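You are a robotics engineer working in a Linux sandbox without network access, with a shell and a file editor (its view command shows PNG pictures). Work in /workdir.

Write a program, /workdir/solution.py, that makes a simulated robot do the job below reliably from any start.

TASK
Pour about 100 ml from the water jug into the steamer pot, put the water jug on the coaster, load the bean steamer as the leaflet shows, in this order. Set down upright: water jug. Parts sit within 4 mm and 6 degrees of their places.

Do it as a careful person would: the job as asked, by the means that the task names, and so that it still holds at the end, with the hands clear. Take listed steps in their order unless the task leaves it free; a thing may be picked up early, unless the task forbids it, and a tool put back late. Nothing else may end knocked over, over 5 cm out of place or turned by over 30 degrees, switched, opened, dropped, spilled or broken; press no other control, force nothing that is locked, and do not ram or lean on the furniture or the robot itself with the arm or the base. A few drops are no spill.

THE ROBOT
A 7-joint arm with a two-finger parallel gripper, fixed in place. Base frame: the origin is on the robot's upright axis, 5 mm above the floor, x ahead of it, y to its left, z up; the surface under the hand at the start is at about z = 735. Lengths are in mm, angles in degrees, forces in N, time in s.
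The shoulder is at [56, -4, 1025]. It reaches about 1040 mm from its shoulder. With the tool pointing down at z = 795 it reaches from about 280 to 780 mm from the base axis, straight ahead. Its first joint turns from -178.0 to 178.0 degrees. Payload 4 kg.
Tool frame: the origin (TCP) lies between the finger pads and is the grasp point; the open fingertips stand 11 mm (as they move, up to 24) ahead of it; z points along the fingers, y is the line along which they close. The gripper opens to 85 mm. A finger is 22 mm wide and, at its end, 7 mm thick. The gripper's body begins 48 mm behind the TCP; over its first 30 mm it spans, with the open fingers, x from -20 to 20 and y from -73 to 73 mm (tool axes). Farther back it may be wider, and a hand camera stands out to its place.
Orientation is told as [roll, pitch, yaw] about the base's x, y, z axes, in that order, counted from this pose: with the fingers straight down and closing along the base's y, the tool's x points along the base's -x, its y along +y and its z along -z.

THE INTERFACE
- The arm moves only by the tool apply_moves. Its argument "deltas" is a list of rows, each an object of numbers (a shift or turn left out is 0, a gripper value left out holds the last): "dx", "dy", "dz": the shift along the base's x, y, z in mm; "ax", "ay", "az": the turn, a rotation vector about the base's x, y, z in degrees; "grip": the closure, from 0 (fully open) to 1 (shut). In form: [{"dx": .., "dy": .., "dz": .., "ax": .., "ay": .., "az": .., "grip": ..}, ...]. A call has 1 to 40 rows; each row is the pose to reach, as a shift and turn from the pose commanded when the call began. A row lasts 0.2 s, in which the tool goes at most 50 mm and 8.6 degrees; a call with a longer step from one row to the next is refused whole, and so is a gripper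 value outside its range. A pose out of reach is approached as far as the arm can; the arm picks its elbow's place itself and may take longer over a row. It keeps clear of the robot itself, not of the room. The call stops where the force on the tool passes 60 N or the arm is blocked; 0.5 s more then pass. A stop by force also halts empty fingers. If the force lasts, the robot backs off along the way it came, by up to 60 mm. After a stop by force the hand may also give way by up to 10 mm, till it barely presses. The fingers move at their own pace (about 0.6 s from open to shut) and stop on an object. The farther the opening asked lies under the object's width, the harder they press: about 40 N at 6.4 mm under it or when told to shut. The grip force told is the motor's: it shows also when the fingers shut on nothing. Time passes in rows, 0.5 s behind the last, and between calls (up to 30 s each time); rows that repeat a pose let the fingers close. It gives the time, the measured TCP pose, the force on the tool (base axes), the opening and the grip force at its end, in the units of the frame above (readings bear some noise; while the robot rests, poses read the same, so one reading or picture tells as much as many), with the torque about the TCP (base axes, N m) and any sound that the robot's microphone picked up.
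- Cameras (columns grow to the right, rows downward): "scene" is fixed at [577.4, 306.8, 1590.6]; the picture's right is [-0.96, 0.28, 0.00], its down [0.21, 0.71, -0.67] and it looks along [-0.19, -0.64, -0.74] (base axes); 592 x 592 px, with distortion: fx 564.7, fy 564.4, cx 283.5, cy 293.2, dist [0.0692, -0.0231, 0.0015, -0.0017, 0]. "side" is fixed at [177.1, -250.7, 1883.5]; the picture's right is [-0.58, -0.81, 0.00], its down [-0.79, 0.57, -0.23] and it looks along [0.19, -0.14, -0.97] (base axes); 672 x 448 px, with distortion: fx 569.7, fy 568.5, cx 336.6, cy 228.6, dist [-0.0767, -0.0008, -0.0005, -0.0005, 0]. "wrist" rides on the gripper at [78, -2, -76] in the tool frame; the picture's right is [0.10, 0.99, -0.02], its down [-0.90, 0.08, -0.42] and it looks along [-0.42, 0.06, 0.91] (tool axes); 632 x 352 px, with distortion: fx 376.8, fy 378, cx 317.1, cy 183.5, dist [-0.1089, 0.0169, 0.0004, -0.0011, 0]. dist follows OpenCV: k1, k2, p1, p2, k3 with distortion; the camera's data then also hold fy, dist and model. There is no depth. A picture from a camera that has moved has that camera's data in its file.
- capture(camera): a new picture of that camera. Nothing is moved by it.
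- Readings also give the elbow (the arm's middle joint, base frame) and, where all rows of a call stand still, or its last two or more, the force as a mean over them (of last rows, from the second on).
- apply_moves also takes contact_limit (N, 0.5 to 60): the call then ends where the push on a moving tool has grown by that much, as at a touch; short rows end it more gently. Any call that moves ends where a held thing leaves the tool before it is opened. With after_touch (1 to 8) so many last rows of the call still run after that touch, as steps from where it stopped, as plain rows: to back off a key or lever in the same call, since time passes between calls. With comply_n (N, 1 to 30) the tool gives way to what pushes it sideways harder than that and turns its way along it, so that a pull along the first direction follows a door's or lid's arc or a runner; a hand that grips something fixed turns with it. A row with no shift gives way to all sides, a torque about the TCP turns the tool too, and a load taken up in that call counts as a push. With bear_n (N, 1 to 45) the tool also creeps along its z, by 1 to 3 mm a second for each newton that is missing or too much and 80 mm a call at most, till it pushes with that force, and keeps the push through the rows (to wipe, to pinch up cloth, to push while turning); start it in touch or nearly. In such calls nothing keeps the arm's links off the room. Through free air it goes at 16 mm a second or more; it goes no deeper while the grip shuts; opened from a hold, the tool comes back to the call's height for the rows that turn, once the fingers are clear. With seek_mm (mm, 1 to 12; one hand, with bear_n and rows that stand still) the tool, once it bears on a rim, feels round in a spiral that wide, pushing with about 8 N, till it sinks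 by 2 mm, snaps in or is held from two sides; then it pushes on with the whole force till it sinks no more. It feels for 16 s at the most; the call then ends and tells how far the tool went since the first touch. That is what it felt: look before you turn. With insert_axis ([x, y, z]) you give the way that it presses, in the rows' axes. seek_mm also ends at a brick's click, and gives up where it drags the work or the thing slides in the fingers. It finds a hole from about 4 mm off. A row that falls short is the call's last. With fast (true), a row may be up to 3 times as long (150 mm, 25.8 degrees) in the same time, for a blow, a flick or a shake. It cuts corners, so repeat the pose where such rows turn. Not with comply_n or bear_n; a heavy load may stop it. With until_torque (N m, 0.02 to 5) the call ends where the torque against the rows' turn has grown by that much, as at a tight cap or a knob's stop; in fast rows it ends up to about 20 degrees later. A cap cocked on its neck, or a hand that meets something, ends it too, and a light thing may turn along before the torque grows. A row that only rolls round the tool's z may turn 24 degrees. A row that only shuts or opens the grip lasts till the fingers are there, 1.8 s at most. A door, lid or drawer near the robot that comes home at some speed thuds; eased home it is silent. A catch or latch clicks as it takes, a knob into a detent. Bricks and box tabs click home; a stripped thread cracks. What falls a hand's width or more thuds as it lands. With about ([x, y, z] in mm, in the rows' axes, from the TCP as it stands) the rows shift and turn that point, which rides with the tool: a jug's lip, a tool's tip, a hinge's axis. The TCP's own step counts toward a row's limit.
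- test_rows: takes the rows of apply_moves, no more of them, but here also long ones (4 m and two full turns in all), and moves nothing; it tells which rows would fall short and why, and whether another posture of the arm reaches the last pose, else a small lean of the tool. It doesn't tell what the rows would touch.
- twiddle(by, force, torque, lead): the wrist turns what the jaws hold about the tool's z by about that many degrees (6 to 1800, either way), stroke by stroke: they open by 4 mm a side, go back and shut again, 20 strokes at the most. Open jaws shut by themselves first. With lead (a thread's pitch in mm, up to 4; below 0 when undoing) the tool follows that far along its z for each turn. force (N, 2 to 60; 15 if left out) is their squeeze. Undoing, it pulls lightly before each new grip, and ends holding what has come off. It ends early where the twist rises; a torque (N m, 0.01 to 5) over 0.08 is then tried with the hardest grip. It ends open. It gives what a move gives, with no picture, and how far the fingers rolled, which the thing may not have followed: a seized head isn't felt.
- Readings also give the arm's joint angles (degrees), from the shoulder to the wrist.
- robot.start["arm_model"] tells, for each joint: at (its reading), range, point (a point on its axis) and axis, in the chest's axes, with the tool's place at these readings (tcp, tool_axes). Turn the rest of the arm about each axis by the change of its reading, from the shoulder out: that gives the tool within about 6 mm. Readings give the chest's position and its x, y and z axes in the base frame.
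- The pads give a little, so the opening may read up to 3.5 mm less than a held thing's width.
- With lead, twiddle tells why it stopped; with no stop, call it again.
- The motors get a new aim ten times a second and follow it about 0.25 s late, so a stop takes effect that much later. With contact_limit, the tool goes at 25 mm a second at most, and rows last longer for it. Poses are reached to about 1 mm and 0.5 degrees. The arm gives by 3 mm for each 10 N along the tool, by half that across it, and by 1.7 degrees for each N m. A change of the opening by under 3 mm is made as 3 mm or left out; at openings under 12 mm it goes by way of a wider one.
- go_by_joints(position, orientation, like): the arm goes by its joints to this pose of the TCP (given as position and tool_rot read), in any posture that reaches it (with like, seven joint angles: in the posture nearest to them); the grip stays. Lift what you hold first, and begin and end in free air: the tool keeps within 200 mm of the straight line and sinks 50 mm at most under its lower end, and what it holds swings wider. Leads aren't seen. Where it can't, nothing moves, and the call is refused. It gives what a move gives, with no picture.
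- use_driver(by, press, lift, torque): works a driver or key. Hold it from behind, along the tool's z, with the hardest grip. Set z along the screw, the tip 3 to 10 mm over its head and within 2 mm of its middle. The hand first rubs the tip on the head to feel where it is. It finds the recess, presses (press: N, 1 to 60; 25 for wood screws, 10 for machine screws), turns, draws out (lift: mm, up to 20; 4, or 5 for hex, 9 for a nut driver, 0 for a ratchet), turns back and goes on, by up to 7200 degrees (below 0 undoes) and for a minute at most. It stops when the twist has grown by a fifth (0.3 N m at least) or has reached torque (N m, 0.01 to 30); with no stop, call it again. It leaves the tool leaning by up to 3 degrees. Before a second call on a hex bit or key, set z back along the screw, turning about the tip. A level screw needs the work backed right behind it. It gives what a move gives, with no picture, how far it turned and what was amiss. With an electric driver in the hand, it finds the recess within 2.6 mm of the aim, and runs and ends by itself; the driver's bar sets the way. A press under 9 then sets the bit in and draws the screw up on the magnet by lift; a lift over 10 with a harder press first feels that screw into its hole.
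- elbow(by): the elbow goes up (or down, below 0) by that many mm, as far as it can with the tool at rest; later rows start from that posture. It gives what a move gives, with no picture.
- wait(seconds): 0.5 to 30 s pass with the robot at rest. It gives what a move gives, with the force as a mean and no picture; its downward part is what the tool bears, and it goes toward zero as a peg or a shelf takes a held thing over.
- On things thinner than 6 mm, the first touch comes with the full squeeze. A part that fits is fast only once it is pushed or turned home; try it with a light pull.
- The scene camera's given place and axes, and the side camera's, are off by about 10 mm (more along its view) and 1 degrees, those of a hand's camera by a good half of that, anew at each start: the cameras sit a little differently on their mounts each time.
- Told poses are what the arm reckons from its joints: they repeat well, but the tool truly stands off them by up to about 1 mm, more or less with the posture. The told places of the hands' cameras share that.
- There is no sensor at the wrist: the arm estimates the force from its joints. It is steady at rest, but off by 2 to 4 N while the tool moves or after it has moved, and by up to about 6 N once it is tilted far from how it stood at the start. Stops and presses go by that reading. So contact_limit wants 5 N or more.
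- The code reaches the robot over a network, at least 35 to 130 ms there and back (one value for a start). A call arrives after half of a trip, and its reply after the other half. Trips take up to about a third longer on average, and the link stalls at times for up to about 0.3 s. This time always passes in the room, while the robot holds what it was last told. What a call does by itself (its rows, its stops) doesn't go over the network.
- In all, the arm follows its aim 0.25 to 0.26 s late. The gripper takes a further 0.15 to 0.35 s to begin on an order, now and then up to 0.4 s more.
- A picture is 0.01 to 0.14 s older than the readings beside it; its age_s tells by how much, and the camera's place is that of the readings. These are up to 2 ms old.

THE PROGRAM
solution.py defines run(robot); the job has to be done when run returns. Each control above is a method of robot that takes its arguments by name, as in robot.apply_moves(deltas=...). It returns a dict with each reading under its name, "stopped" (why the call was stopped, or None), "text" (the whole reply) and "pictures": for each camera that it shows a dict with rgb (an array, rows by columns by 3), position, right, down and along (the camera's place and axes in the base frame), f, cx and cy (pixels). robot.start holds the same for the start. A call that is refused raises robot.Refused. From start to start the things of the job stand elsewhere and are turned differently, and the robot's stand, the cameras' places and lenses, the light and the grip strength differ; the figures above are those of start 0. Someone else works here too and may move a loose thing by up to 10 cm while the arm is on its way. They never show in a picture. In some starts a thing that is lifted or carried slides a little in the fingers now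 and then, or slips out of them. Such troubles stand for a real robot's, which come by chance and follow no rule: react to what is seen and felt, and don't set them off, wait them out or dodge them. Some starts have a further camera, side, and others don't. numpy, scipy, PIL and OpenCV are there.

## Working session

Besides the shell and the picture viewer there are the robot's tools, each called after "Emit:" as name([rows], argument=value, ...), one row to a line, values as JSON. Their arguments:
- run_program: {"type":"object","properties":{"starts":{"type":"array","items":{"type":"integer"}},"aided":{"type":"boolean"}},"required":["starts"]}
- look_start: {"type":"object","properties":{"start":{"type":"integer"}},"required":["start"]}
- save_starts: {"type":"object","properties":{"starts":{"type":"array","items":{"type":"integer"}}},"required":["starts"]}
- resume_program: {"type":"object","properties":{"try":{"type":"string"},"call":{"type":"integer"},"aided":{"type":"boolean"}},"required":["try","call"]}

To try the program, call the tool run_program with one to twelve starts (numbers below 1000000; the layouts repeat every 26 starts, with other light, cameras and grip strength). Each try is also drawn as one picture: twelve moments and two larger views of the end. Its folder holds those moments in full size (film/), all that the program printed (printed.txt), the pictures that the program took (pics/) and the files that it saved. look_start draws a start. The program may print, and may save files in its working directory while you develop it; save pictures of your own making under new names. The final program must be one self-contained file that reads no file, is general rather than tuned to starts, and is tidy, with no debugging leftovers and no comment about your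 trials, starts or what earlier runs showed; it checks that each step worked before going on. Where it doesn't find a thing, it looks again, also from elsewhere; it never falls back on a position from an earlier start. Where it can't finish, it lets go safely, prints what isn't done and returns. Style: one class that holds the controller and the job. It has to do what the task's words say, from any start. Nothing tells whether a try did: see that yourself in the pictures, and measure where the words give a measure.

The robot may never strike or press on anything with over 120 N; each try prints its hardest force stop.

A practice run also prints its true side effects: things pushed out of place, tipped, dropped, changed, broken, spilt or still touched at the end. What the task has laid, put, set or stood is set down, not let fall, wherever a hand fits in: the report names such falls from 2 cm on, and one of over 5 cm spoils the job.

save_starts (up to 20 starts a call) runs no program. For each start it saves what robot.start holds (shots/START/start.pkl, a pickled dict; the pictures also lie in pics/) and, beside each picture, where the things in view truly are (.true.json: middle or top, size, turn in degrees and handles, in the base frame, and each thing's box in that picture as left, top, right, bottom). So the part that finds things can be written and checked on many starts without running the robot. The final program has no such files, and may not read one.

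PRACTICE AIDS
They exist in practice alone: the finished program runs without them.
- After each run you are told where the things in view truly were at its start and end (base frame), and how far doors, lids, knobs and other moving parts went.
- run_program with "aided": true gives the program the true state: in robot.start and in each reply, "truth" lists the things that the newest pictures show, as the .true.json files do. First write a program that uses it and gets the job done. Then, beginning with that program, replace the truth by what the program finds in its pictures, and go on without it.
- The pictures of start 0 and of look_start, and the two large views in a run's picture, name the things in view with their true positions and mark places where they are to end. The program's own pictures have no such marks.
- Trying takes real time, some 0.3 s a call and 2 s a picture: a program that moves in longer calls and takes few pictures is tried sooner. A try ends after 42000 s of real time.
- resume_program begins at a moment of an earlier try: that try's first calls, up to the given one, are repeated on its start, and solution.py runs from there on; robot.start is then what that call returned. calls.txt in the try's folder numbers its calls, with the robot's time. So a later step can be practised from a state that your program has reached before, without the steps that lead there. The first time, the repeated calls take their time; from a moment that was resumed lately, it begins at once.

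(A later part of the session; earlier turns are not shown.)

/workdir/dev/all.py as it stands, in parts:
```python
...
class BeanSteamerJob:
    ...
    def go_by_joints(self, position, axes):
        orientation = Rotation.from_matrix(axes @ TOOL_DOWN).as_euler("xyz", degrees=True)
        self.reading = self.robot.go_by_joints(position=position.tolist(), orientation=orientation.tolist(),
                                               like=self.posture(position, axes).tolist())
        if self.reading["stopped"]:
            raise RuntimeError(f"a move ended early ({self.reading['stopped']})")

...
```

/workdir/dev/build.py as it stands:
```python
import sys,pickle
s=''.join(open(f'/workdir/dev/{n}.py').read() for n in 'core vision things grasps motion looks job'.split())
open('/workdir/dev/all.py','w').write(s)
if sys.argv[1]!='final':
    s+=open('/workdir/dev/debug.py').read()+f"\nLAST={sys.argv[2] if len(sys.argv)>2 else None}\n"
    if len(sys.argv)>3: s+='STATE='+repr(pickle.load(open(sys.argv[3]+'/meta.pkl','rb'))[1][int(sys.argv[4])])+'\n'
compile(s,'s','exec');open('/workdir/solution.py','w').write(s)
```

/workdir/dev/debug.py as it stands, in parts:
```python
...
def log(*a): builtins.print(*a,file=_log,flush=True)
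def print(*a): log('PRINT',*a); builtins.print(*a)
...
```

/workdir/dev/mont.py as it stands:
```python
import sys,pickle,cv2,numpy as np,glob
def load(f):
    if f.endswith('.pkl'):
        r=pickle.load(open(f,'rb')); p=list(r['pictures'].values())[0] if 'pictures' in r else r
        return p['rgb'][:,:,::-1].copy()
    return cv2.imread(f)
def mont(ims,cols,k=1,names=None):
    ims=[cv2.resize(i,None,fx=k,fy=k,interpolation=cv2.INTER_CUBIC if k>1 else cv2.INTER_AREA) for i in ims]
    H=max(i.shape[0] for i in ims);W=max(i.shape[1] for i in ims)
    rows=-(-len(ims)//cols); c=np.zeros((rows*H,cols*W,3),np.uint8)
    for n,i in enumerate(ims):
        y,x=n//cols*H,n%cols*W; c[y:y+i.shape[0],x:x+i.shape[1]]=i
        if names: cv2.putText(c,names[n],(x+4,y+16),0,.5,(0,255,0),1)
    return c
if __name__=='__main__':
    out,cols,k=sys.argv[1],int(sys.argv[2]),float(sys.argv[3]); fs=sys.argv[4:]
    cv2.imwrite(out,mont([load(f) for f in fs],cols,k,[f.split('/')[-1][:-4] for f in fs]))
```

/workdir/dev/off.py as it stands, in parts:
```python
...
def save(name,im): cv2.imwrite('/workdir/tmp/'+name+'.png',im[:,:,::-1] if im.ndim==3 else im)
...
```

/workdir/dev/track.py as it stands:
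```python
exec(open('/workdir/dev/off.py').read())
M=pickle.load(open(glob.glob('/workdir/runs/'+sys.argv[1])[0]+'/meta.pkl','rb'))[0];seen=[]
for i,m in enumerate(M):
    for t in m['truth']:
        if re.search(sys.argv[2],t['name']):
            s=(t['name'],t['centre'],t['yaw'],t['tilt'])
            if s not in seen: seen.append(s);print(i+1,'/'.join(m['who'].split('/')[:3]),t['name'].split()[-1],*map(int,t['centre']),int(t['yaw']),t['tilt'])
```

```bash
cd /workdir; ls runs/029_start138 runs/029_start138/film; python3 dev/track.py runs/029_start138 'jug|coaster' | tail -20; grep -n "===== 3" -A22 runs/029_start138/log.txt | cut -c1-220
```

```text
runs/029_start138:
calls.txt
film
film.png
log.txt
meta.pkl
pics
printed.txt
solution.py

runs/029_start138/film:
00_0s.png
01_42s.png
02_70s.png
03_108s.png
04_153s.png
05_191s.png
06_272s.png
07_341s.png
08_469s.png
09_646s.png
10_717s.png
11_809s.png
200:===== 3 put the jug on the coaster call 136
201-#137 park_jug/stand_jug/glance/travel/sweep t 256.6 [525.7, -27.4, 935.5] [-6.9, 65.4, 117.4] F [-0.9, 2.5, -4.9] w 9.6 62.1 q [39, 37, 8, 122, -99, -61, 19]   
202-#138 PIC34 park_jug/stand_jug/glance/snap
203-  = INHAND SLID jug [-5.  -0.5 -4.2] tilt 1
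204-  = glance seen_near <[ 520.4 -261.   731.9] 0.0 q0.61> 
205-#139 park_jug/stand_jug/travel/sweep t 260.3 [455.4, -266.0, 896.9] [-7.4, 65.5, 98.8] F [-2.0, 1.8, -3.3] w 9.6 61.7 q [15, 43, 19, 132, -75, -51, -1]   
206-#140 park_jug/stand_jug/travel/raise_elbow t 261.8 [455.7, -265.7, 897.0] [-7.5, 65.6, 98.8] F [-1.9, 1.7, -3.5] w 9.6 62.2 q [14, 43, 18, 132, -75, -52, -1]   
207-#141 park_jug/stand_jug/travel/glide t 263.8 [455.7, -265.8, 829.0] [-7.1, 65.6, 98.6] F [-1.3, 2.1, -3.9] w 9.6 61.8 q [13, 55, 16, 130, -71, -54, -13]   
208-#142 PIC35 park_jug/stand_jug/snap
209-  = INHAND SLID jug [-4.9 -1.1 -4.8] tilt 1
210-  = seen_in_hand jug <[ 520.7 -257.2  769.8] -165.6 q0.39> 
211-#143 park_jug/stand_jug/glide t 265.6 [456.7, -270.8, 815.5] [-7.1, 65.5, 98.6] F [-0.7, 2.7, -3.8] w 9.6 61.9 q [12, 57, 16, 130, -70, -54, -15]   
212-#144 park_jug/stand_jug/lower/feel/glide t 268.9 [456.2, -271.7, 797.5] [-9.2, 65.5, 97.0] F [-2.3, 2.9, -2.5] w 9.6 60.8 q [11, 61, 15, 129, -67, -55, -19] STOP stopped in row 13: the force on the tool changed by as
213-  = lower  0.36 
214-#145 park_jug/stand_jug/release/set_opening t 270.1 [456.8, -270.9, 797.3] [-8.0, 65.7, 98.0] F [-1.8, 2.9, -2.8] w 18.9 0.0 q [12, 61, 15, 129, -68, -55, -18]   
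215-#146 park_jug/stand_jug/release/withdraw/glide t 272.5 [443.6, -230.8, 793.3] [-8.0, 65.7, 98.1] F [-0.3, 0.3, -2.2] w 18.9 0.0 q [17, 61, 13, 131, -75, -56, -19]   
216-#147 park_jug/locate/inspect_round/look/picture_from/travel/glide t 274.3 [444.3, -230.0, 897.0] [-8.1, 65.6, 98.0] F [-0.8, 1.6, -2.9] w 18.9 0.1 q [19, 42, 16, 134, -82, -54, 0]   
217-#148 park_jug/locate/inspect_round/look/picture_from/travel/change_posture/go_by_joints t 279.4 [476.3, -250.5, 947.4] [-0.3, 21.4, 150.1] F [0.1, -0.4, -0.5] w 18.9 0.0 q [-31, 17, 0, 110, -2, 31, 3]   
218-#149 park_jug/locate/inspect_round/look/picture_from/travel/glide t 280.4 [475.6, -250.1, 933.8] [0.2, 21.2, 150.3] F [-0.8, -1.1, 0.7] w 18.9 0.0 q [-31, 18, 0, 111, -1, 28, 2]   
219-#150 park_jug/locate/inspect_round/look/picture_from/set_opening t 282.0 [475.5, -250.0, 933.3] [0.2, 21.1, 150.7] F [-0.6, -0.6, 0.6] w 84.8 0.0 q [-31, 18, 0, 111, -1, 28, 3]   
220-#151 PIC36 park_jug/locate/inspect_round/look/picture_from/snap
221-  = inspect_round jug (<[ 620.2 -296.4  737.9] 204.1 q0.43>, view) err [-1.  -0.3 -0.1] -1.9 tilt 0
222-#152 park_jug/locate/inspect_round/look/picture_from/travel/glide t 284.5 [475.2, -249.8, 946.2] [0.2, 21.1, 150.7] F [-0.4, -0.5, -1.1] w 84.8 0.1 q [-31, 17, 0, 110, -1, 31, 3]   Traceback (most recent call last):
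  File "/workdir/dev/track.py", line 2, in <module>
    M=pickle.load(open(glob.glob('/workdir/runs/'+sys.argv[1])[0]+'/meta.pkl','rb'))[0];seen=[]
                       ~~~~~~~~~~~~~~~~~~~~~~~~~~~~~~~~~~~~~~~^^^
IndexError: list index out of range
```

```bash
cd /workdir; python3 dev/track.py 029_start138 'jug|coaster' | tail -8; cat runs/029_start138/printed.txt | head -20; cat > tmp/fk.py <<'E'
import pickle,glob,numpy as np
from scipy.spatial.transform import Rotation as R
s=pickle.load(open(sorted(glob.glob('shots/*/start.pkl'))[0],'rb'))
m=s['arm_model'];c=np.array(s['chest position'])
def fk(q):
    P=np.array(m['point'],float);A=np.array(m['axis'],float);t=np.array(m['tcp'],float);X=np.array(m['tool_axes'],float)
    for i in range(7):
        r=R.from_rotvec(np.radians(q[i]-m['at'][i])*A[i]).as_matrix();o=P[i].copy()
        P=(P-o)@r.T+o;A=A@r.T;t=r@(t-o)+o;X=X@r.T
    return t+c,X
a=np.array([19,42,16,134,-82,-54,0.]);b=np.array([-31,17,0,110,-2,31,3.])
for f in np.linspace(0,1,11):
    t,X=fk(a+f*(b-a));print(t.round(),X[2].round(2))
E
python3 tmp/fk.py
```

```text
36 park_jug/locate/inspect_round jug 611 -301 785 -154 0
36 park_jug/locate/inspect_round coaster 612 -291 735 -73 0
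40 park_jug/stand_jug/glance jug 574 -3 923 -147 1
40 park_jug/stand_jug/glance coaster 612 -291 735 -72 0
41 park_jug/stand_jug/glance jug 655 -29 924 -145 1
42 park_jug/stand_jug/snap jug 598 -290 818 -143 1
43 park_jug/locate/inspect_round jug 605 -295 785 -147 0
43 park_jug/locate/inspect_round coaster 617 -291 735 -76 0
Traceback (most recent call last):
  File "solution.py", line 1821, in run
    try: job.run()
         ~~~~~~~^^
  File "solution.py", line 1740, in run
    if not self.attempt(what, step):
           ~~~~~~~~~~~~^^^^^^^^^^^^
  File "solution.py", line 1819, in attempt
    states[i]=pickle.dumps((i,d)); return att(what,step)
              ~~~~~~~~~~~~^^^^^^^
_pickle.PicklingError: Can't pickle <class '<run_path>.Sighting'>: import of module '<run_path>' failed
[ 448. -229.  898.] [ 0.27 -0.87 -0.42]
[ 487. -217.  874.] [ 0.35 -0.76 -0.54]
[ 521. -202.  862.] [ 0.42 -0.65 -0.63]
[ 549. -188.  859.] [ 0.48 -0.53 -0.7 ]
[ 569. -177.  864.] [ 0.52 -0.42 -0.74]
[ 579. -171.  875.] [ 0.54 -0.32 -0.78]
[ 580. -171.  888.] [ 0.54 -0.24 -0.81]
[ 570. -178.  903.] [ 0.52 -0.18 -0.83]
[ 551. -194.  918.] [ 0.48 -0.15 -0.87]
[ 522. -217.  934.] [ 0.41 -0.15 -0.9 ]
[ 484. -246.  951.] [ 0.33 -0.18 -0.93]
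```

```bash
cd /workdir; python3 -c "
from PIL import Image
a=[Image.open('runs/029_start138/film/'+n) for n in ('05_191s.png','06_272s.png','07_341s.png')]
print(a[0].size)
w,h=a[0].size
o=Image.new('RGB',(w*3,h))
for i,x in enumerate(a):o.paste(x,(i*w,0))
o.save('tmp/a.png')"
```

```text
(640, 400)
```

View /workdir/tmp/a.png

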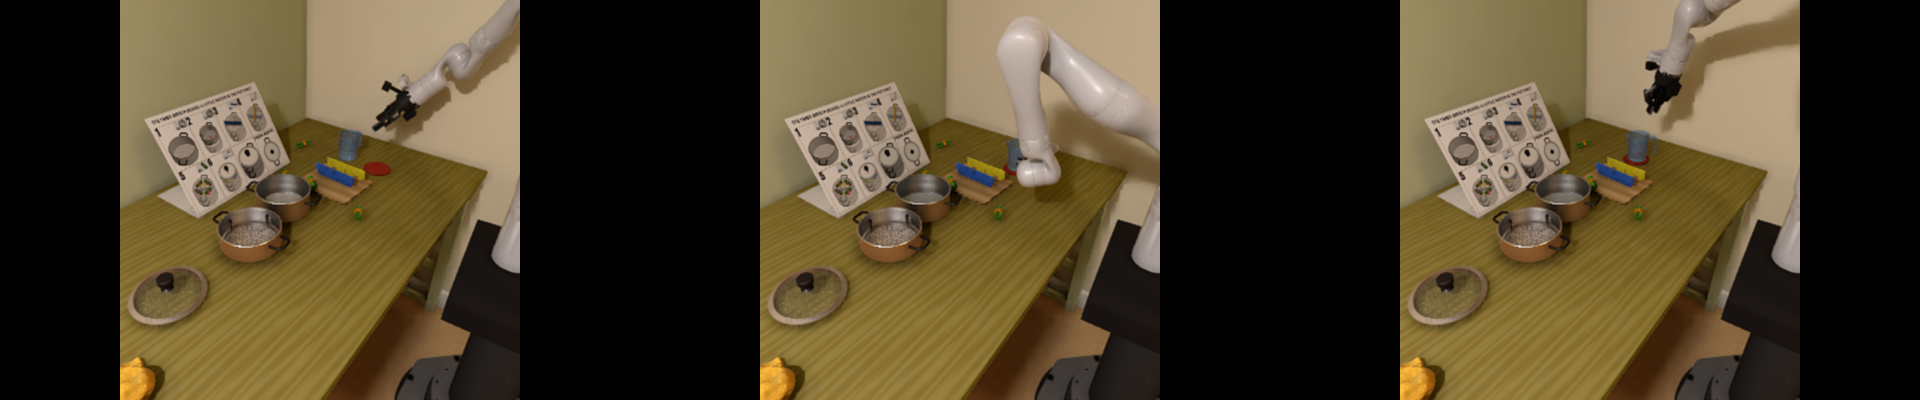

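```bash
cd /workdir; cat dev/debug.py | cut -c1-200; cat dev/exp.py; cat > tmp/b.txt <<'E'
self.robot.capture(camera="scene")
log("A", [(t['name'],t.get('middle')) for t in self.robot.truth if 'jug' in t['name'] or 'coaster' in t['name']])
self.reading = self.robot.go_by_joints(position=[476.0,-250.3,947.0], orientation=[0,21.2,150.3], like=[-31,17,0,110,-2,31,3])
self.robot.capture(camera="scene")
log("B", [(t['name'],t.get('middle')) for t in self.robot.truth if 'jug' in t['name'] or 'coaster' in t['name']])
E
python3 dev/exp.py runs/029_start138 3 tmp/b.txt
```

```text
import pickle,builtins,sys,traceback,os
_log=open('log.txt','w')
def log(*a): builtins.print(*a,file=_log,flush=True)
def print(*a): log('PRINT',*a); builtins.print(*a)
np.set_printoptions(precision=1,suppress=True,linewidth=220)
class Proxy:
    def __init__(s,r): s.r=r; s.start=r.start; s.Refused=r.Refused; s.n=0; s.pics=[]; s.job=None; s.truth=[]; s.before=s.taken=None
    def __getattr__(s,name):
        def call(**k):
            who='/'.join(f.name for f in traceback.extract_stack()[:-1] if hasattr(BeanSteamerJob,f.name) and f.name not in('run','attempt','follow'))
            try: r=getattr(s.r,name)(**k)
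            except s.Refused as e: log('REFUSED',who,e); raise
            s.n+=1
            if name=='capture':
                s.truth=r.get('truth') or []; j=s.job
                s.pics.append(dict(who=who,cam={a:b for a,b in r['pictures'][k['camera']].items() if a!='rgb'},pose=pose_of(j.reading) if k['camera']=='wrist' else None,opening=j.opening,mount=j.mount
                log(f'#{s.n} PIC{len(s.pics)}',who)
                if not j.held: s.before=s.truth
                elif s.truth and getattr(s,'before',None) and getattr(s,'taken',None):
                    p,R=pose_of(j.reading); k=s.taken.split()[-1]
                    A=[u for u in s.before if k in u['name']]; B=[u for u in s.truth if k in u['name']]
                    if A and B:
                        a=min(A,key=lambda u:np.linalg.norm(u['centre']-j.held.position)); b=min(B,key=lambda u:np.linalg.norm(u['centre']-p))
                        d=R.T@(b['centre']-p)-j.held.axes.T@(a['centre']-j.held.position)
                        log('  = INHAND','SLID' if np.linalg.norm(d)>2.6 else '',s.taken,d,'tilt',b['tilt'])
            else:
                ex={a:b for a,b in r.items() if 'sound' in a}
                log(f'#{s.n}',who,'t',r['t'],r['position'],r['tool_rot'],'F',r['force'],'w',r['grip_width'],r['grip_force'],'q',[int(x) for x in r['joint angles']],('STOP '+r['stopped']) if r['stopped
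            return r
        return call
def fmt(x):
    if isinstance(x,Sighting): return f'<{x.middle} {x.yaw:.1f} q{x.quality:.2f}>'
    if isinstance(x,dict): return 'view'
    if isinstance(x,np.ndarray) and x.shape==(3,3): return 'R'+str(turn_vector(x))
    if isinstance(x,tuple): return '('+', '.join(map(fmt,x))+')'
    return f'{x:.2f}' if isinstance(x,float) else str(x)
def err(px,name,t):
    T=[u for u in px.truth if name.split()[-1] in u['name']]
    if not T or t is None: return ''
    u=min(T,key=lambda u:level_distance(u['centre'],t.middle));c=np.array(u['centre'])
    if 'bundle' not in name: c[2]=u['foot_top_z']['divider' in name]
    if name=='jug': c=c-11.3*heading(u['yaw'])
    return f"err {t.middle-c} {wrap(t.yaw-u['yaw'],90):.1f} tilt {u['tilt']}"
def traced(n):
    f=getattr(BeanSteamerJob,n)
    def g(s,*a,**k):
        if n=='take': s.robot.taken=a[0]
        r=f(s,*a,**k); nm=a[0] if a and isinstance(a[0],str) else ''
        log('  =',n,nm,fmt(r),err(s.robot,nm,r[0]) if n.startswith('inspect_') and nm else fmt(s.things[nm])+err(s.robot,nm,s.things[nm]) if n=='take' else ''); return r
    setattr(BeanSteamerJob,n,g)
for n in 'inspect_round inspect_basket inspect_divider inspect_bundle choose lower press free_place seen_in_hand slide_seen take lid_in_hand twist_of_basket strayed_bundles'.split():
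    if hasattr(BeanSteamerJob,n): traced(n)
def tracef(n):
    f=globals()[n]
    def g(*a,**k):
        r=f(*a,**k); who=sys._getframe(1).f_code.co_name
        if hasattr(BeanSteamerJob,who) or n in('band_shift','search'): log('  =',who,n,fmt(r),f'moved {r.middle-a[2]} {r.yaw-(a[3] if len(a)>3 else 0):.1f}' if n=='settle' else '')
        return r
    globals()[n]=g
for n in 'calibrate water_level water_volume settle fit_basket fit_divided_basket seen_near lean_of band_shift search'.split(): tracef(n)
def run(robot):
    px=Proxy(robot); first=0
    if 'arm_model' in robot.start and robot.start['t']<1: job=BeanSteamerJob(px)
    else:
        job=BeanSteamerJob.__new__(BeanSteamerJob); first,d=pickle.loads(STATE); job.__dict__.update(d); job.robot=px; job.overview=[]
        job.things={a:Sighting(*b) for a,b in d['things'].items()}; job.held=d['held'] and Grasp(*d['held']); job.reading=robot.wait(seconds=0.5)
    px.job=job; att=job.attempt; steps=job.steps(); job.steps=lambda:steps[first:LAST]; states={}
    def attempt(what,step):
        i=[w for w,_ in steps].index(what); log('=====',i,what,'call',px.n)
        d={a:b for a,b in job.__dict__.items() if a not in('robot','overview','attempt','steps','reading')}; d['things']={a:tuple(b) for a,b in job.things.items()}; d['held']=job.held and tuple(job.he
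        states[i]=pickle.dumps((i,d)); return att(what,step)
    job.attempt=attempt
    try: job.run()
    finally: pickle.dump((px.pics,states),open('meta.pkl','wb'))
# usage: exp.py RUN STEP bodyfile : dev build whose only step is the given body (self = job)
import sys,subprocess
subprocess.run(['python3','/workdir/dev/build.py','dev','None',sys.argv[1],sys.argv[2]],check=True)
body=open(sys.argv[3]).read()
open('/workdir/solution.py','a').write('\ndef T(s,n): return [(t["centre"],t["yaw"],t["tilt"],t["foot_top_z"]) for t in s.robot.truth if n in t["name"]]\ndef _exp(self):\n'+''.join('    '+l+'\n' for l in body.splitlines())+'BeanSteamerJob.run=_exp\n')
```

```bash
cd /workdir; cat > tmp/b.txt <<'E'
self.held=None
self.robot.capture(camera="scene")
log("A", T(self,'jug'),T(self,'coaster'))
self.reading = self.robot.go_by_joints(position=[476.0,-250.3,947.0], orientation=[0,21.2,150.3], like=[-31,17,0,110,-2,31,3])
log(self.reading['text'])
self.robot.capture(camera="scene")
log("B", T(self,'jug'),T(self,'coaster'))
E
python3 dev/exp.py runs/029_start138 3 tmp/b.txt
```

```text
(no output)
```

Emit:
resume_program(try="029_start138", call=147, aided=true)

```text
start 138: the program ran to its end; ended at 281 s after 4 calls; force stops 0; side effects: none; picture: runs/030_start138/film.png
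truly, at the start (base frame, mm): water jug middle [648.0, -298.0, 779.0], turned -102.0 degrees; steamer pot middle [674.0, 104.0, 767.0], turned -80.0 degrees; coaster middle [522.0, -262.0, 735.0], turned -83.0 degrees; steamer basket middle [654.0, 284.0, 762.0], turned -92.0 degrees; steamer lid middle [699.0, 519.0, 760.0], turned -69.0 degrees; steamer divider middle [613.0, -106.0, 760.0], turned -10.0 degrees; steamer divider middle [597.0, -159.0, 760.0], turned 171.0 degrees; green bean bundle middle [766.0, -48.0, 743.0], turned 149.0 degrees; green bean bundle middle [838.0, -277.0, 743.0], turned 64.0 degrees; green bean bundle middle [658.0, -40.0, 751.0], turned 137.0 degrees; green bean bundle middle [463.0, 24.0, 743.0], turned -65.0 degrees
truly, at the end (base frame, mm): water jug middle [554.0, -272.0, 785.0], turned -162.0 degrees; steamer pot middle [674.0, 104.0, 767.0], turned -80.0 degrees; coaster middle [562.0, -267.0, 735.0], turned -76.0 degrees; steamer basket middle [654.0, 284.0, 762.0], turned -92.0 degrees; steamer lid middle [699.0, 519.0, 760.0], turned -69.0 degrees; steamer divider middle [613.0, -106.0, 760.0], turned -10.0 degrees; steamer divider middle [597.0, -159.0, 760.0], turned 171.0 degrees; green bean bundle middle [766.0, -48.0, 743.0], turned 149.0 degrees; green bean bundle middle [838.0, -277.0, 743.0], turned 64.0 degrees; green bean bundle middle [658.0, -40.0, 751.0], turned 137.0 degrees; green bean bundle middle [463.0, 24.0, 743.0], turned -65.0 degrees; small cutting board middle [607.0, -98.0, 743.0], turned -99.0 degrees
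```

```bash
cd /workdir; cut -c1-400 runs/030_start138/log.txt; python3 -c "
from PIL import Image
import glob
f=sorted(glob.glob('runs/030_start138/film/*.png'));print(f)"
```

```text
#1 PIC1 
A [([514.0, -266.0, 785.0], -169.0, 0, [738.0, 833.0])] [([523.0, -262.0, 735.0], -83.0, 0, [732.0, 738.0])]
#2  t 280.8 [475.8, -250.2, 947.5] [0.0, 21.2, 150.3] F [-0.5, -0.4, -0.8] w 18.9 0.0 q [-29, 17, 2, 110, -3, 31, 4]   
t: 280.8
position: [475.8, -250.2, 947.5]
tool_rot: [0.0, 21.2, 150.3]
force: [-0.5, -0.4, -0.8]
moment: [0.29, 0.18, -0.01]
grip_width: 18.9
grip_force: 0.0
joint angles: [-29.7, 17.0, 2.5, 110.4, -3.0, 31.4, 4.6]
elbow: [164.0, -66.2, 1427.0]
chest position: [0.0, 0.1, 1024.7]
chest axes: [[1.0, 0.0, 0.0], [0.0, 1.0, 0.0], [0.0, 0.0, 1.0]]
#3 PIC2 
B [([554.0, -272.0, 785.0], -162.0, 0, [738.0, 833.0])] [([562.0, -267.0, 735.0], -76.0, 0, [732.0, 738.0])]
['runs/030_start138/film/00_0s.png', 'runs/030_start138/film/01_19s.png', 'runs/030_start138/film/02_42s.png', 'runs/030_start138/film/03_70s.png', 'runs/030_start138/film/04_86s.png', 'runs/030_start138/film/05_108s.png', 'runs/030_start138/film/06_128s.png', 'runs/030_start138/film/07_153s.png', 'runs/030_start138/film/08_180s.png', 'runs/030_start138/film/09_227s.png', 'runs/030_start138/film/10_272s.png', 'runs/030_start138/film/11_281s.png']
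```

View /workdir/runs/030_start138/film.png

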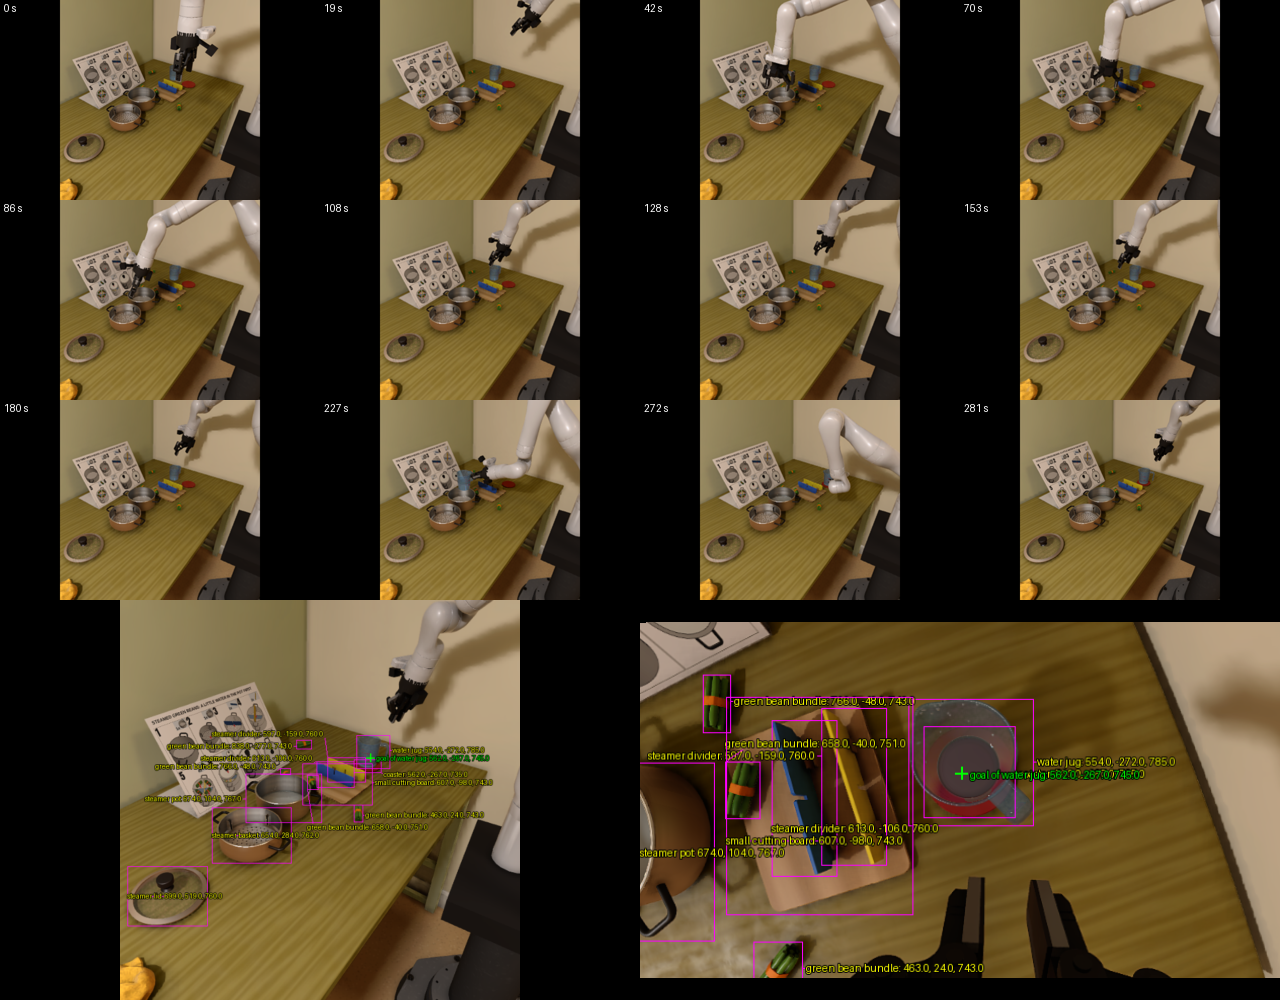

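```bash
cd /workdir; cat dev/off.py | cut -c1-260; grep -n "turn_jug" runs/029_start1{30,43,44,45,56}/log.txt | grep -E "take/set_opening|lower" | cut -c1-200
```

```text
import sys,glob,pickle,json
sys.path.insert(0,'/workdir/dev')
exec(''.join(open(f'/workdir/dev/{n}.py').read() for n in 'core vision things grasps motion looks job'.split()))
from mont import mont
np.set_printoptions(precision=2,suppress=True,linewidth=160)
def lv(f):
    r=pickle.load(open(f,'rb')); k=list(r['pictures'])[0]
    v=make_view(r['pictures'][k],pose_of(r) if 'tool_rot' in r and k=='wrist' else None,r.get('grip_width',85)); v['truth']=r.get('truth'); v['name']=f.split('/')[-1][:-4]; v['r']=r
    return v
def tr(v,n): return [t for t in v['truth'] if n in t['name']]
def bright(im,target=110):
    im=im.astype(np.float32); return np.clip(im*target/max(np.percentile(im,70),1),0,255).astype(np.uint8)
def save(name,im): cv2.imwrite('/workdir/tmp/'+name+'.png',im[:,:,::-1] if im.ndim==3 else im)
def fix(v,x):
    w=dict(v);p,R=v['pose'];w['origin']=v['origin']+R@x[:3];w['axes']=v['axes']@turn(x[3:6]);return w
def rect(v,o,ex,ey,xr,yr,k=4,grid=10,gain=110):
    xs=np.arange(xr[0],xr[1],1/k);ys=np.arange(yr[1],yr[0],-1/k)
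    P=np.array(o,float)+xs[None,:,None]*ex+ys[:,None,None]*ey
    im=cv2.remap(v['rgb'],project(v,P).astype(np.float32),None,cv2.INTER_CUBIC);im=bright(im,gain)
    if grid:
        for x in range(-300,300,grid):
            for y in range(-300,300,grid):
                cv2.circle(im,(int((x-xr[0])*k),int((yr[1]-y)*k)),1 if x and y else 2,(255,255,0) if x%50 and y%50 else (0,255,0),-1)
    return im
RUNS=sorted(glob.glob('/workdir/runs/008*'))
def views(run,pat):
    he=np.load(run+'/he.npy')
    return [remounted(lv(f),he) for f in sorted(glob.glob(run+'/v'+pat+'.pkl'))],he[6]
X,Y=np.array([1.,0,0]),np.array([0,1.,0])
def pics(run,who=''):
    run=glob.glob('/workdir/runs/'+run)[0];M=pickle.load(open(run+'/meta.pkl','rb'))[0];F=sorted([f for f in glob.glob(run+'/pics/*.png') if '/000_' not in f],key=lambda f:int(f.split('/')[-1].split('_')[0]))[-len(M):];out=[]
    assert len(F)==len(M),(len(F),len(M))
    for i,(m,f) in enumerate(zip(M,F)):
        if not re.search(who,m['who']): continue
        v=make_view({**m['cam'],'rgb':cv2.imread(f)[:,:,::-1]},m['pose'],m['opening'])
        if m['pose'] is not None: v=remounted(v,m['mount'])
        v.update(truth=m['truth'],who=m['who'],name=f"{i+1} {m['who'].split('/')[0]}",table=m['table'],things={a:Sighting(*b) for a,b in m['things'].items()},held=m['held'],i=i+1);out.append(v)
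    return out
def dots(im,v,P,c=(255,255,0)):
    for p in project(v,P).reshape(-1,2): cv2.circle(im,tuple(np.round(np.clip(p,-9,2000)*4).astype(int).tolist()),2,c,-1,cv2.LINE_AA,2)
    return im
import re
def job_at(run,step):
    j=BeanSteamerJob.__new__(BeanSteamerJob);_,d=pickle.loads(pickle.load(open(glob.glob('/workdir/runs/'+run)[0]+'/meta.pkl','rb'))[1][step]);j.__dict__.update(d)
    j.things={a:Sighting(*b) for a,b in d['things'].items()};j.camera_tilt=bearing([j.camera_axes[2,2],-j.camera_axes[0,2]]);return j
runs/029_start130/log.txt:209:#136 pour/take_jug/turn_jug/grip_jug/take/set_opening t 234.4 [164.8, -701.6, 877.8] [0.3, 47.0, 143.2] F [-0.8, 1.0, 0.2] w 85.3 0.1 q [-105, 52, -15, 78, -51, 37, 100] 
runs/029_start130/log.txt:216:#143 pour/take_jug/turn_jug/grip_jug/take/set_opening t 250.5 [230.5, -759.4, 807.6] [0.2, 66.1, 130.3] F [-0.7, 2.7, -1.1] w 80.9 52.3 q [-91, 65, 0, 83, 58, -45, -28]  
runs/029_start130/log.txt:217:#144 pour/take_jug/turn_jug/grip_jug/take/set_opening t 251.4 [230.5, -759.4, 807.6] [0.2, 66.1, 130.3] F [-0.6, 2.9, -0.9] w 85.3 0.0 q [-91, 65, 0, 83, 58, -45, -28]   
runs/029_start130/log.txt:238:#156 pour/take_jug/turn_jug/grip_jug/take/set_opening t 271.5 [231.2, -716.9, 926.9] [-0.2, 23.0, 102.7] F [-1.2, 2.0, -1.7] w 85.3 0.2 q [-72, 48, 8, 58, -8, 50, 4]   
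runs/029_start130/log.txt:245:#163 pour/take_jug/turn_jug/grip_jug/take/set_opening t 285.9 [228.9, -760.2, 808.3] [0.7, 66.0, 131.6] F [-2.5, 1.1, -0.8] w 80.9 53.9 q [-92, 65, 0, 83, 60, -45, -29]  
runs/029_start130/log.txt:246:#164 pour/take_jug/turn_jug/grip_jug/take/set_opening t 287.1 [229.4, -759.9, 807.9] [-1.1, 66.1, 130.0] F [-1.9, 1.8, -1.7] w 85.3 0.1 q [-92, 65, 0, 83, 60, -45, -30]  
runs/029_start130/log.txt:267:#176 pour/take_jug/turn_jug/grip_jug/take/set_opening t 307.4 [231.5, -717.0, 927.4] [0.1, 22.8, 103.1] F [-1.6, 0.7, -1.3] w 85.3 0.1 q [-72, 48, 9, 58, -8, 51, 4]   
runs/029_start130/log.txt:274:#183 pour/take_jug/turn_jug/grip_jug/take/set_opening t 322.0 [228.4, -761.8, 808.1] [-0.9, 66.0, 130.5] F [0.2, 3.0, 0.2] w 80.3 49.5 q [-92, 65, 0, 82, 61, -45, -31]   
runs/029_start130/log.txt:278:#186 pour/take_jug/turn_jug/lower/feel/glide t 330.0 [231.2, -759.8, 807.9] [-0.4, 66.0, 96.2] F [-0.8, 2.0, -2.2] w 80.3 49.8 q [-66, 62, 12, 94, -8, -41, -8] STOP stopp
runs/029_start143/log.txt:186:#121 pour/take_jug/turn_jug/grip_jug/take/set_opening t 193.0 [592.6, -528.3, 886.4] [0.1, 50.6, 180.0] F [0.8, 0.5, -0.7] w 85.0 0.2 q [-66, 56, -12, 69, -54, 41, 100]  
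runs/029_start143/log.txt:193:#128 pour/take_jug/turn_jug/grip_jug/take/set_opening t 209.1 [680.6, -521.8, 811.4] [0.9, 65.9, 160.2] F [0.7, 1.7, 0.3] w 81.2 47.2 q [-50, 65, 0, 81, 44, -38, -23]   
runs/029_start143/log.txt:194:#129 pour/take_jug/turn_jug/grip_jug/take/set_opening t 210.2 [680.6, -521.8, 811.4] [0.9, 65.9, 160.2] F [0.7, 1.9, -0.2] w 85.0 0.0 q [-50, 65, 0, 81, 44, -38, -23]   
runs/029_start143/log.txt:215:#141 pour/take_jug/turn_jug/grip_jug/take/set_opening t 230.1 [648.9, -498.4, 935.7] [-0.2, 26.6, 140.2] F [-0.3, 1.0, -0.2] w 85.0 0.1 q [-37, 51, 8, 53, -9, 49, 5]   
runs/029_start143/log.txt:222:#148 pour/take_jug/turn_jug/grip_jug/take/set_opening t 244.3 [683.0, -525.1, 812.0] [1.4, 66.1, 159.8] F [0.4, 0.9, 1.7] w 81.2 46.7 q [-50, 65, 0, 81, 43, -38, -23]   
runs/029_start143/log.txt:223:#149 pour/take_jug/turn_jug/grip_jug/take/set_opening t 245.5 [683.0, -525.1, 811.9] [0.5, 66.0, 159.0] F [0.7, 0.6, 1.6] w 85.0 0.0 q [-50, 65, 0, 81, 43, -38, -23]   
runs/029_start143/log.txt:244:#161 pour/take_jug/turn_jug/grip_jug/take/set_opening t 266.8 [650.3, -501.1, 935.5] [-0.2, 26.7, 140.5] F [-0.4, 2.2, 0.1] w 85.0 0.0 q [-37, 51, 7, 52, -8, 50, 5]   
runs/029_start143/log.txt:251:#168 pour/take_jug/turn_jug/grip_jug/take/set_opening t 280.9 [683.0, -526.8, 811.3] [-0.3, 66.4, 158.2] F [0.0, 2.5, 0.8] w 81.5 47.5 q [-50, 65, 0, 81, 43, -38, -23]   
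runs/029_start143/log.txt:252:#169 pour/take_jug/turn_jug/grip_jug/take/set_opening t 282.1 [683.2, -526.9, 811.3] [-0.5, 66.2, 158.1] F [0.1, 1.5, -0.5] w 85.0 0.0 q [-50, 65, -1, 81, 44, -38, -24]  
runs/029_start143/log.txt:273:#181 pour/take_jug/turn_jug/grip_jug/take/set_opening t 303.6 [649.5, -503.3, 935.0] [0.0, 26.5, 139.7] F [-0.7, -0.1, 1.5] w 85.0 0.1 q [-37, 51, 7, 51, -7, 50, 4]   
runs/029_start143/log.txt:280:#188 pour/take_jug/turn_jug/grip_jug/take/set_opening t 317.6 [684.2, -529.2, 810.9] [-1.1, 65.9, 156.6] F [-0.3, 1.9, 0.5] w 80.5 43.5 q [-50, 65, -1, 80, 43, -37, -24] 
runs/029_start143/log.txt:284:#191 pour/take_jug/turn_jug/lower/feel/glide t 326.6 [685.8, -525.6, 810.7] [-0.7, 65.9, 110.6] F [-2.1, 0.7, 1.4] w 80.5 43.5 q [1, 82, 61, 75, -74, -1, 0] STOP stopped 
runs/029_start144/log.txt:172:#112 pour/take_jug/turn_jug/grip_jug/take/set_opening t 182.8 [110.1, -734.4, 875.8] [-0.2, 48.3, 138.5] F [2.6, -0.8, 1.6] w 85.1 0.1 q [-108, 55, -12, 71, -52, 40, 99] 
runs/029_start144/log.txt:179:#119 pour/take_jug/turn_jug/grip_jug/take/set_opening t 198.3 [173.2, -779.6, 807.5] [-0.1, 65.9, 107.7] F [2.9, 2.4, 1.7] w 81.2 69.8 q [-86, 62, 0, 91, 21, -41, -10]   
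runs/029_start144/log.txt:180:#120 pour/take_jug/turn_jug/grip_jug/take/set_opening t 199.5 [172.8, -780.3, 807.1] [-0.1, 65.9, 107.6] F [2.8, 1.3, 0.1] w 85.1 0.0 q [-86, 62, 0, 91, 21, -41, -10]   
runs/029_start144/log.txt:201:#132 pour/take_jug/turn_jug/grip_jug/take/set_opening t 220.3 [163.0, -749.9, 920.1] [-0.2, 24.4, 98.6] F [1.0, 0.8, 1.1] w 85.1 0.1 q [-79, 50, 8, 55, -9, 49, 6]   
runs/029_start144/log.txt:208:#139 pour/take_jug/turn_jug/grip_jug/take/set_opening t 235.0 [172.1, -780.7, 806.7] [-0.3, 66.0, 108.4] F [3.9, 1.2, 1.9] w 82.1 74.4 q [-87, 63, 0, 90, 23, -41, -11]   
runs/029_start144/log.txt:209:#140 pour/take_jug/turn_jug/grip_jug/take/set_opening t 236.2 [172.0, -780.7, 806.6] [-0.2, 66.0, 107.9] F [2.7, -0.1, 1.8] w 85.1 0.0 q [-87, 63, 0, 91, 22, -41, -10]   
runs/029_start144/log.txt:230:#152 pour/take_jug/turn_jug/grip_jug/take/set_opening t 257.1 [162.2, -750.8, 920.6] [-0.2, 24.3, 98.3] F [1.4, 0.8, 3.4] w 85.1 0.1 q [-78, 51, 9, 54, -10, 50, 6]   
runs/029_start144/log.txt:237:#159 pour/take_jug/turn_jug/grip_jug/take/set_opening t 272.1 [171.3, -783.2, 806.1] [0.3, 65.7, 97.9] F [4.5, 1.2, 2.2] w 77.9 77.5 q [-81, 62, 1, 91, 0, -40, 0]   
runs/029_start144/log.txt:241:#162 pour/take_jug/turn_jug/lower/feel/glide t 281.2 [175.9, -783.3, 806.7] [0.3, 65.9, 63.7] F [2.7, 0.0, 0.5] w 77.9 76.9 q [-55, 69, 19, 74, -84, -35, 37] STOP stopped
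runs/029_start145/log.txt:169:#114 pour/take_jug/turn_jug/grip_jug/take/set_opening t 179.8 [594.3, -433.0, 886.0] [-0.6, 51.7, -175.1] F [3.8, 0.8, 2.4] w 85.2 0.0 q [-69, 51, -22, 84, -57, 34, 110] 
runs/029_start145/log.txt:176:#121 pour/take_jug/turn_jug/grip_jug/take/set_opening t 196.3 [669.6, -424.7, 810.6] [0.6, 66.1, 172.5] F [2.7, 2.5, 3.1] w 80.8 64.8 q [-49, 62, 0, 92, 53, -48, -21]   
runs/029_start145/log.txt:177:#122 pour/take_jug/turn_jug/grip_jug/take/set_opening t 197.5 [669.6, -424.7, 810.5] [0.6, 66.1, 172.5] F [2.9, 2.5, 2.5] w 85.2 0.0 q [-49, 62, 0, 92, 53, -48, -21]   
runs/029_start145/log.txt:198:#134 pour/take_jug/turn_jug/grip_jug/take/set_opening t 217.1 [647.3, -405.4, 930.7] [-0.3, 27.4, 145.0] F [1.7, -0.3, 0.9] w 85.2 0.1 q [-30, 42, 7, 72, -8, 38, 5]   
runs/029_start145/log.txt:205:#141 pour/take_jug/turn_jug/grip_jug/take/set_opening t 230.9 [670.3, -426.7, 811.0] [0.7, 65.9, 172.9] F [2.8, 3.3, 3.1] w 80.8 62.9 q [-50, 62, 0, 91, 54, -48, -22]   
runs/029_start145/log.txt:206:#142 pour/take_jug/turn_jug/grip_jug/take/set_opening t 232.0 [670.3, -426.7, 811.0] [0.7, 65.9, 172.9] F [3.2, 3.1, 3.0] w 85.2 0.0 q [-50, 62, 0, 91, 54, -48, -22]   
runs/029_start145/log.txt:227:#154 pour/take_jug/turn_jug/grip_jug/take/set_opening t 251.4 [647.4, -407.7, 930.9] [-0.2, 27.5, 145.1] F [0.7, -0.4, -0.9] w 85.2 0.0 q [-31, 42, 7, 71, -9, 38, 6]   
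runs/029_start145/log.txt:234:#161 pour/take_jug/turn_jug/grip_jug/take/set_opening t 265.6 [670.9, -429.4, 810.8] [-0.6, 66.2, 172.0] F [1.7, 2.2, 4.1] w 81.2 64.8 q [-50, 62, -1, 90, 55, -48, -23]  
runs/029_start145/log.txt:235:#162 pour/take_jug/turn_jug/grip_jug/take/set_opening t 266.8 [670.9, -429.5, 810.8] [-0.6, 66.2, 172.0] F [2.1, 1.7, 3.6] w 85.2 0.0 q [-50, 62, -1, 90, 55, -48, -23]   
runs/029_start145/log.txt:256:#174 pour/take_jug/turn_jug/grip_jug/take/set_opening t 288.6 [648.6, -408.8, 930.0] [-0.4, 27.5, 144.9] F [1.6, 1.1, -0.4] w 85.2 0.1 q [-31, 42, 7, 71, -8, 38, 5]   
runs/029_start145/log.txt:263:#181 pour/take_jug/turn_jug/grip_jug/take/set_opening t 303.7 [671.0, -431.2, 810.3] [1.3, 66.3, 173.8] F [1.4, 2.0, 2.6] w 81.2 66.5 q [-50, 63, -1, 90, 55, -48, -22]   
runs/029_start145/log.txt:264:#182 pour/take_jug/turn_jug/grip_jug/take/set_opening t 304.6 [671.0, -431.2, 810.2] [0.4, 66.0, 173.0] F [2.6, 1.4, 2.0] w 85.2 0.1 q [-50, 62, -1, 90, 56, -47, -23]   
runs/029_start156/log.txt:194:#131 pour/take_jug/turn_jug/grip_jug/take/set_opening t 223.6 [159.6, -706.2, 889.5] [-0.4, 44.8, 142.6] F [1.5, 1.0, -1.2] w 85.1 0.1 q [-108, 52, -21, 74, -37, 37, 88] 
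runs/029_start156/log.txt:201:#138 pour/take_jug/turn_jug/grip_jug/take/set_opening t 239.5 [232.5, -760.1, 808.5] [0.8, 66.1, 130.6] F [0.2, 3.7, -2.6] w 80.4 74.9 q [-91, 64, -1, 84, 57, -44, -27]  
runs/029_start156/log.txt:205:#141 pour/take_jug/turn_jug/lower/feel/glide t 247.6 [234.3, -759.0, 808.2] [1.0, 66.2, 97.8] F [0.6, 3.8, -1.1] w 80.4 74.6 q [-66, 62, 11, 94, -9, -41, -6] STOP stopped
```

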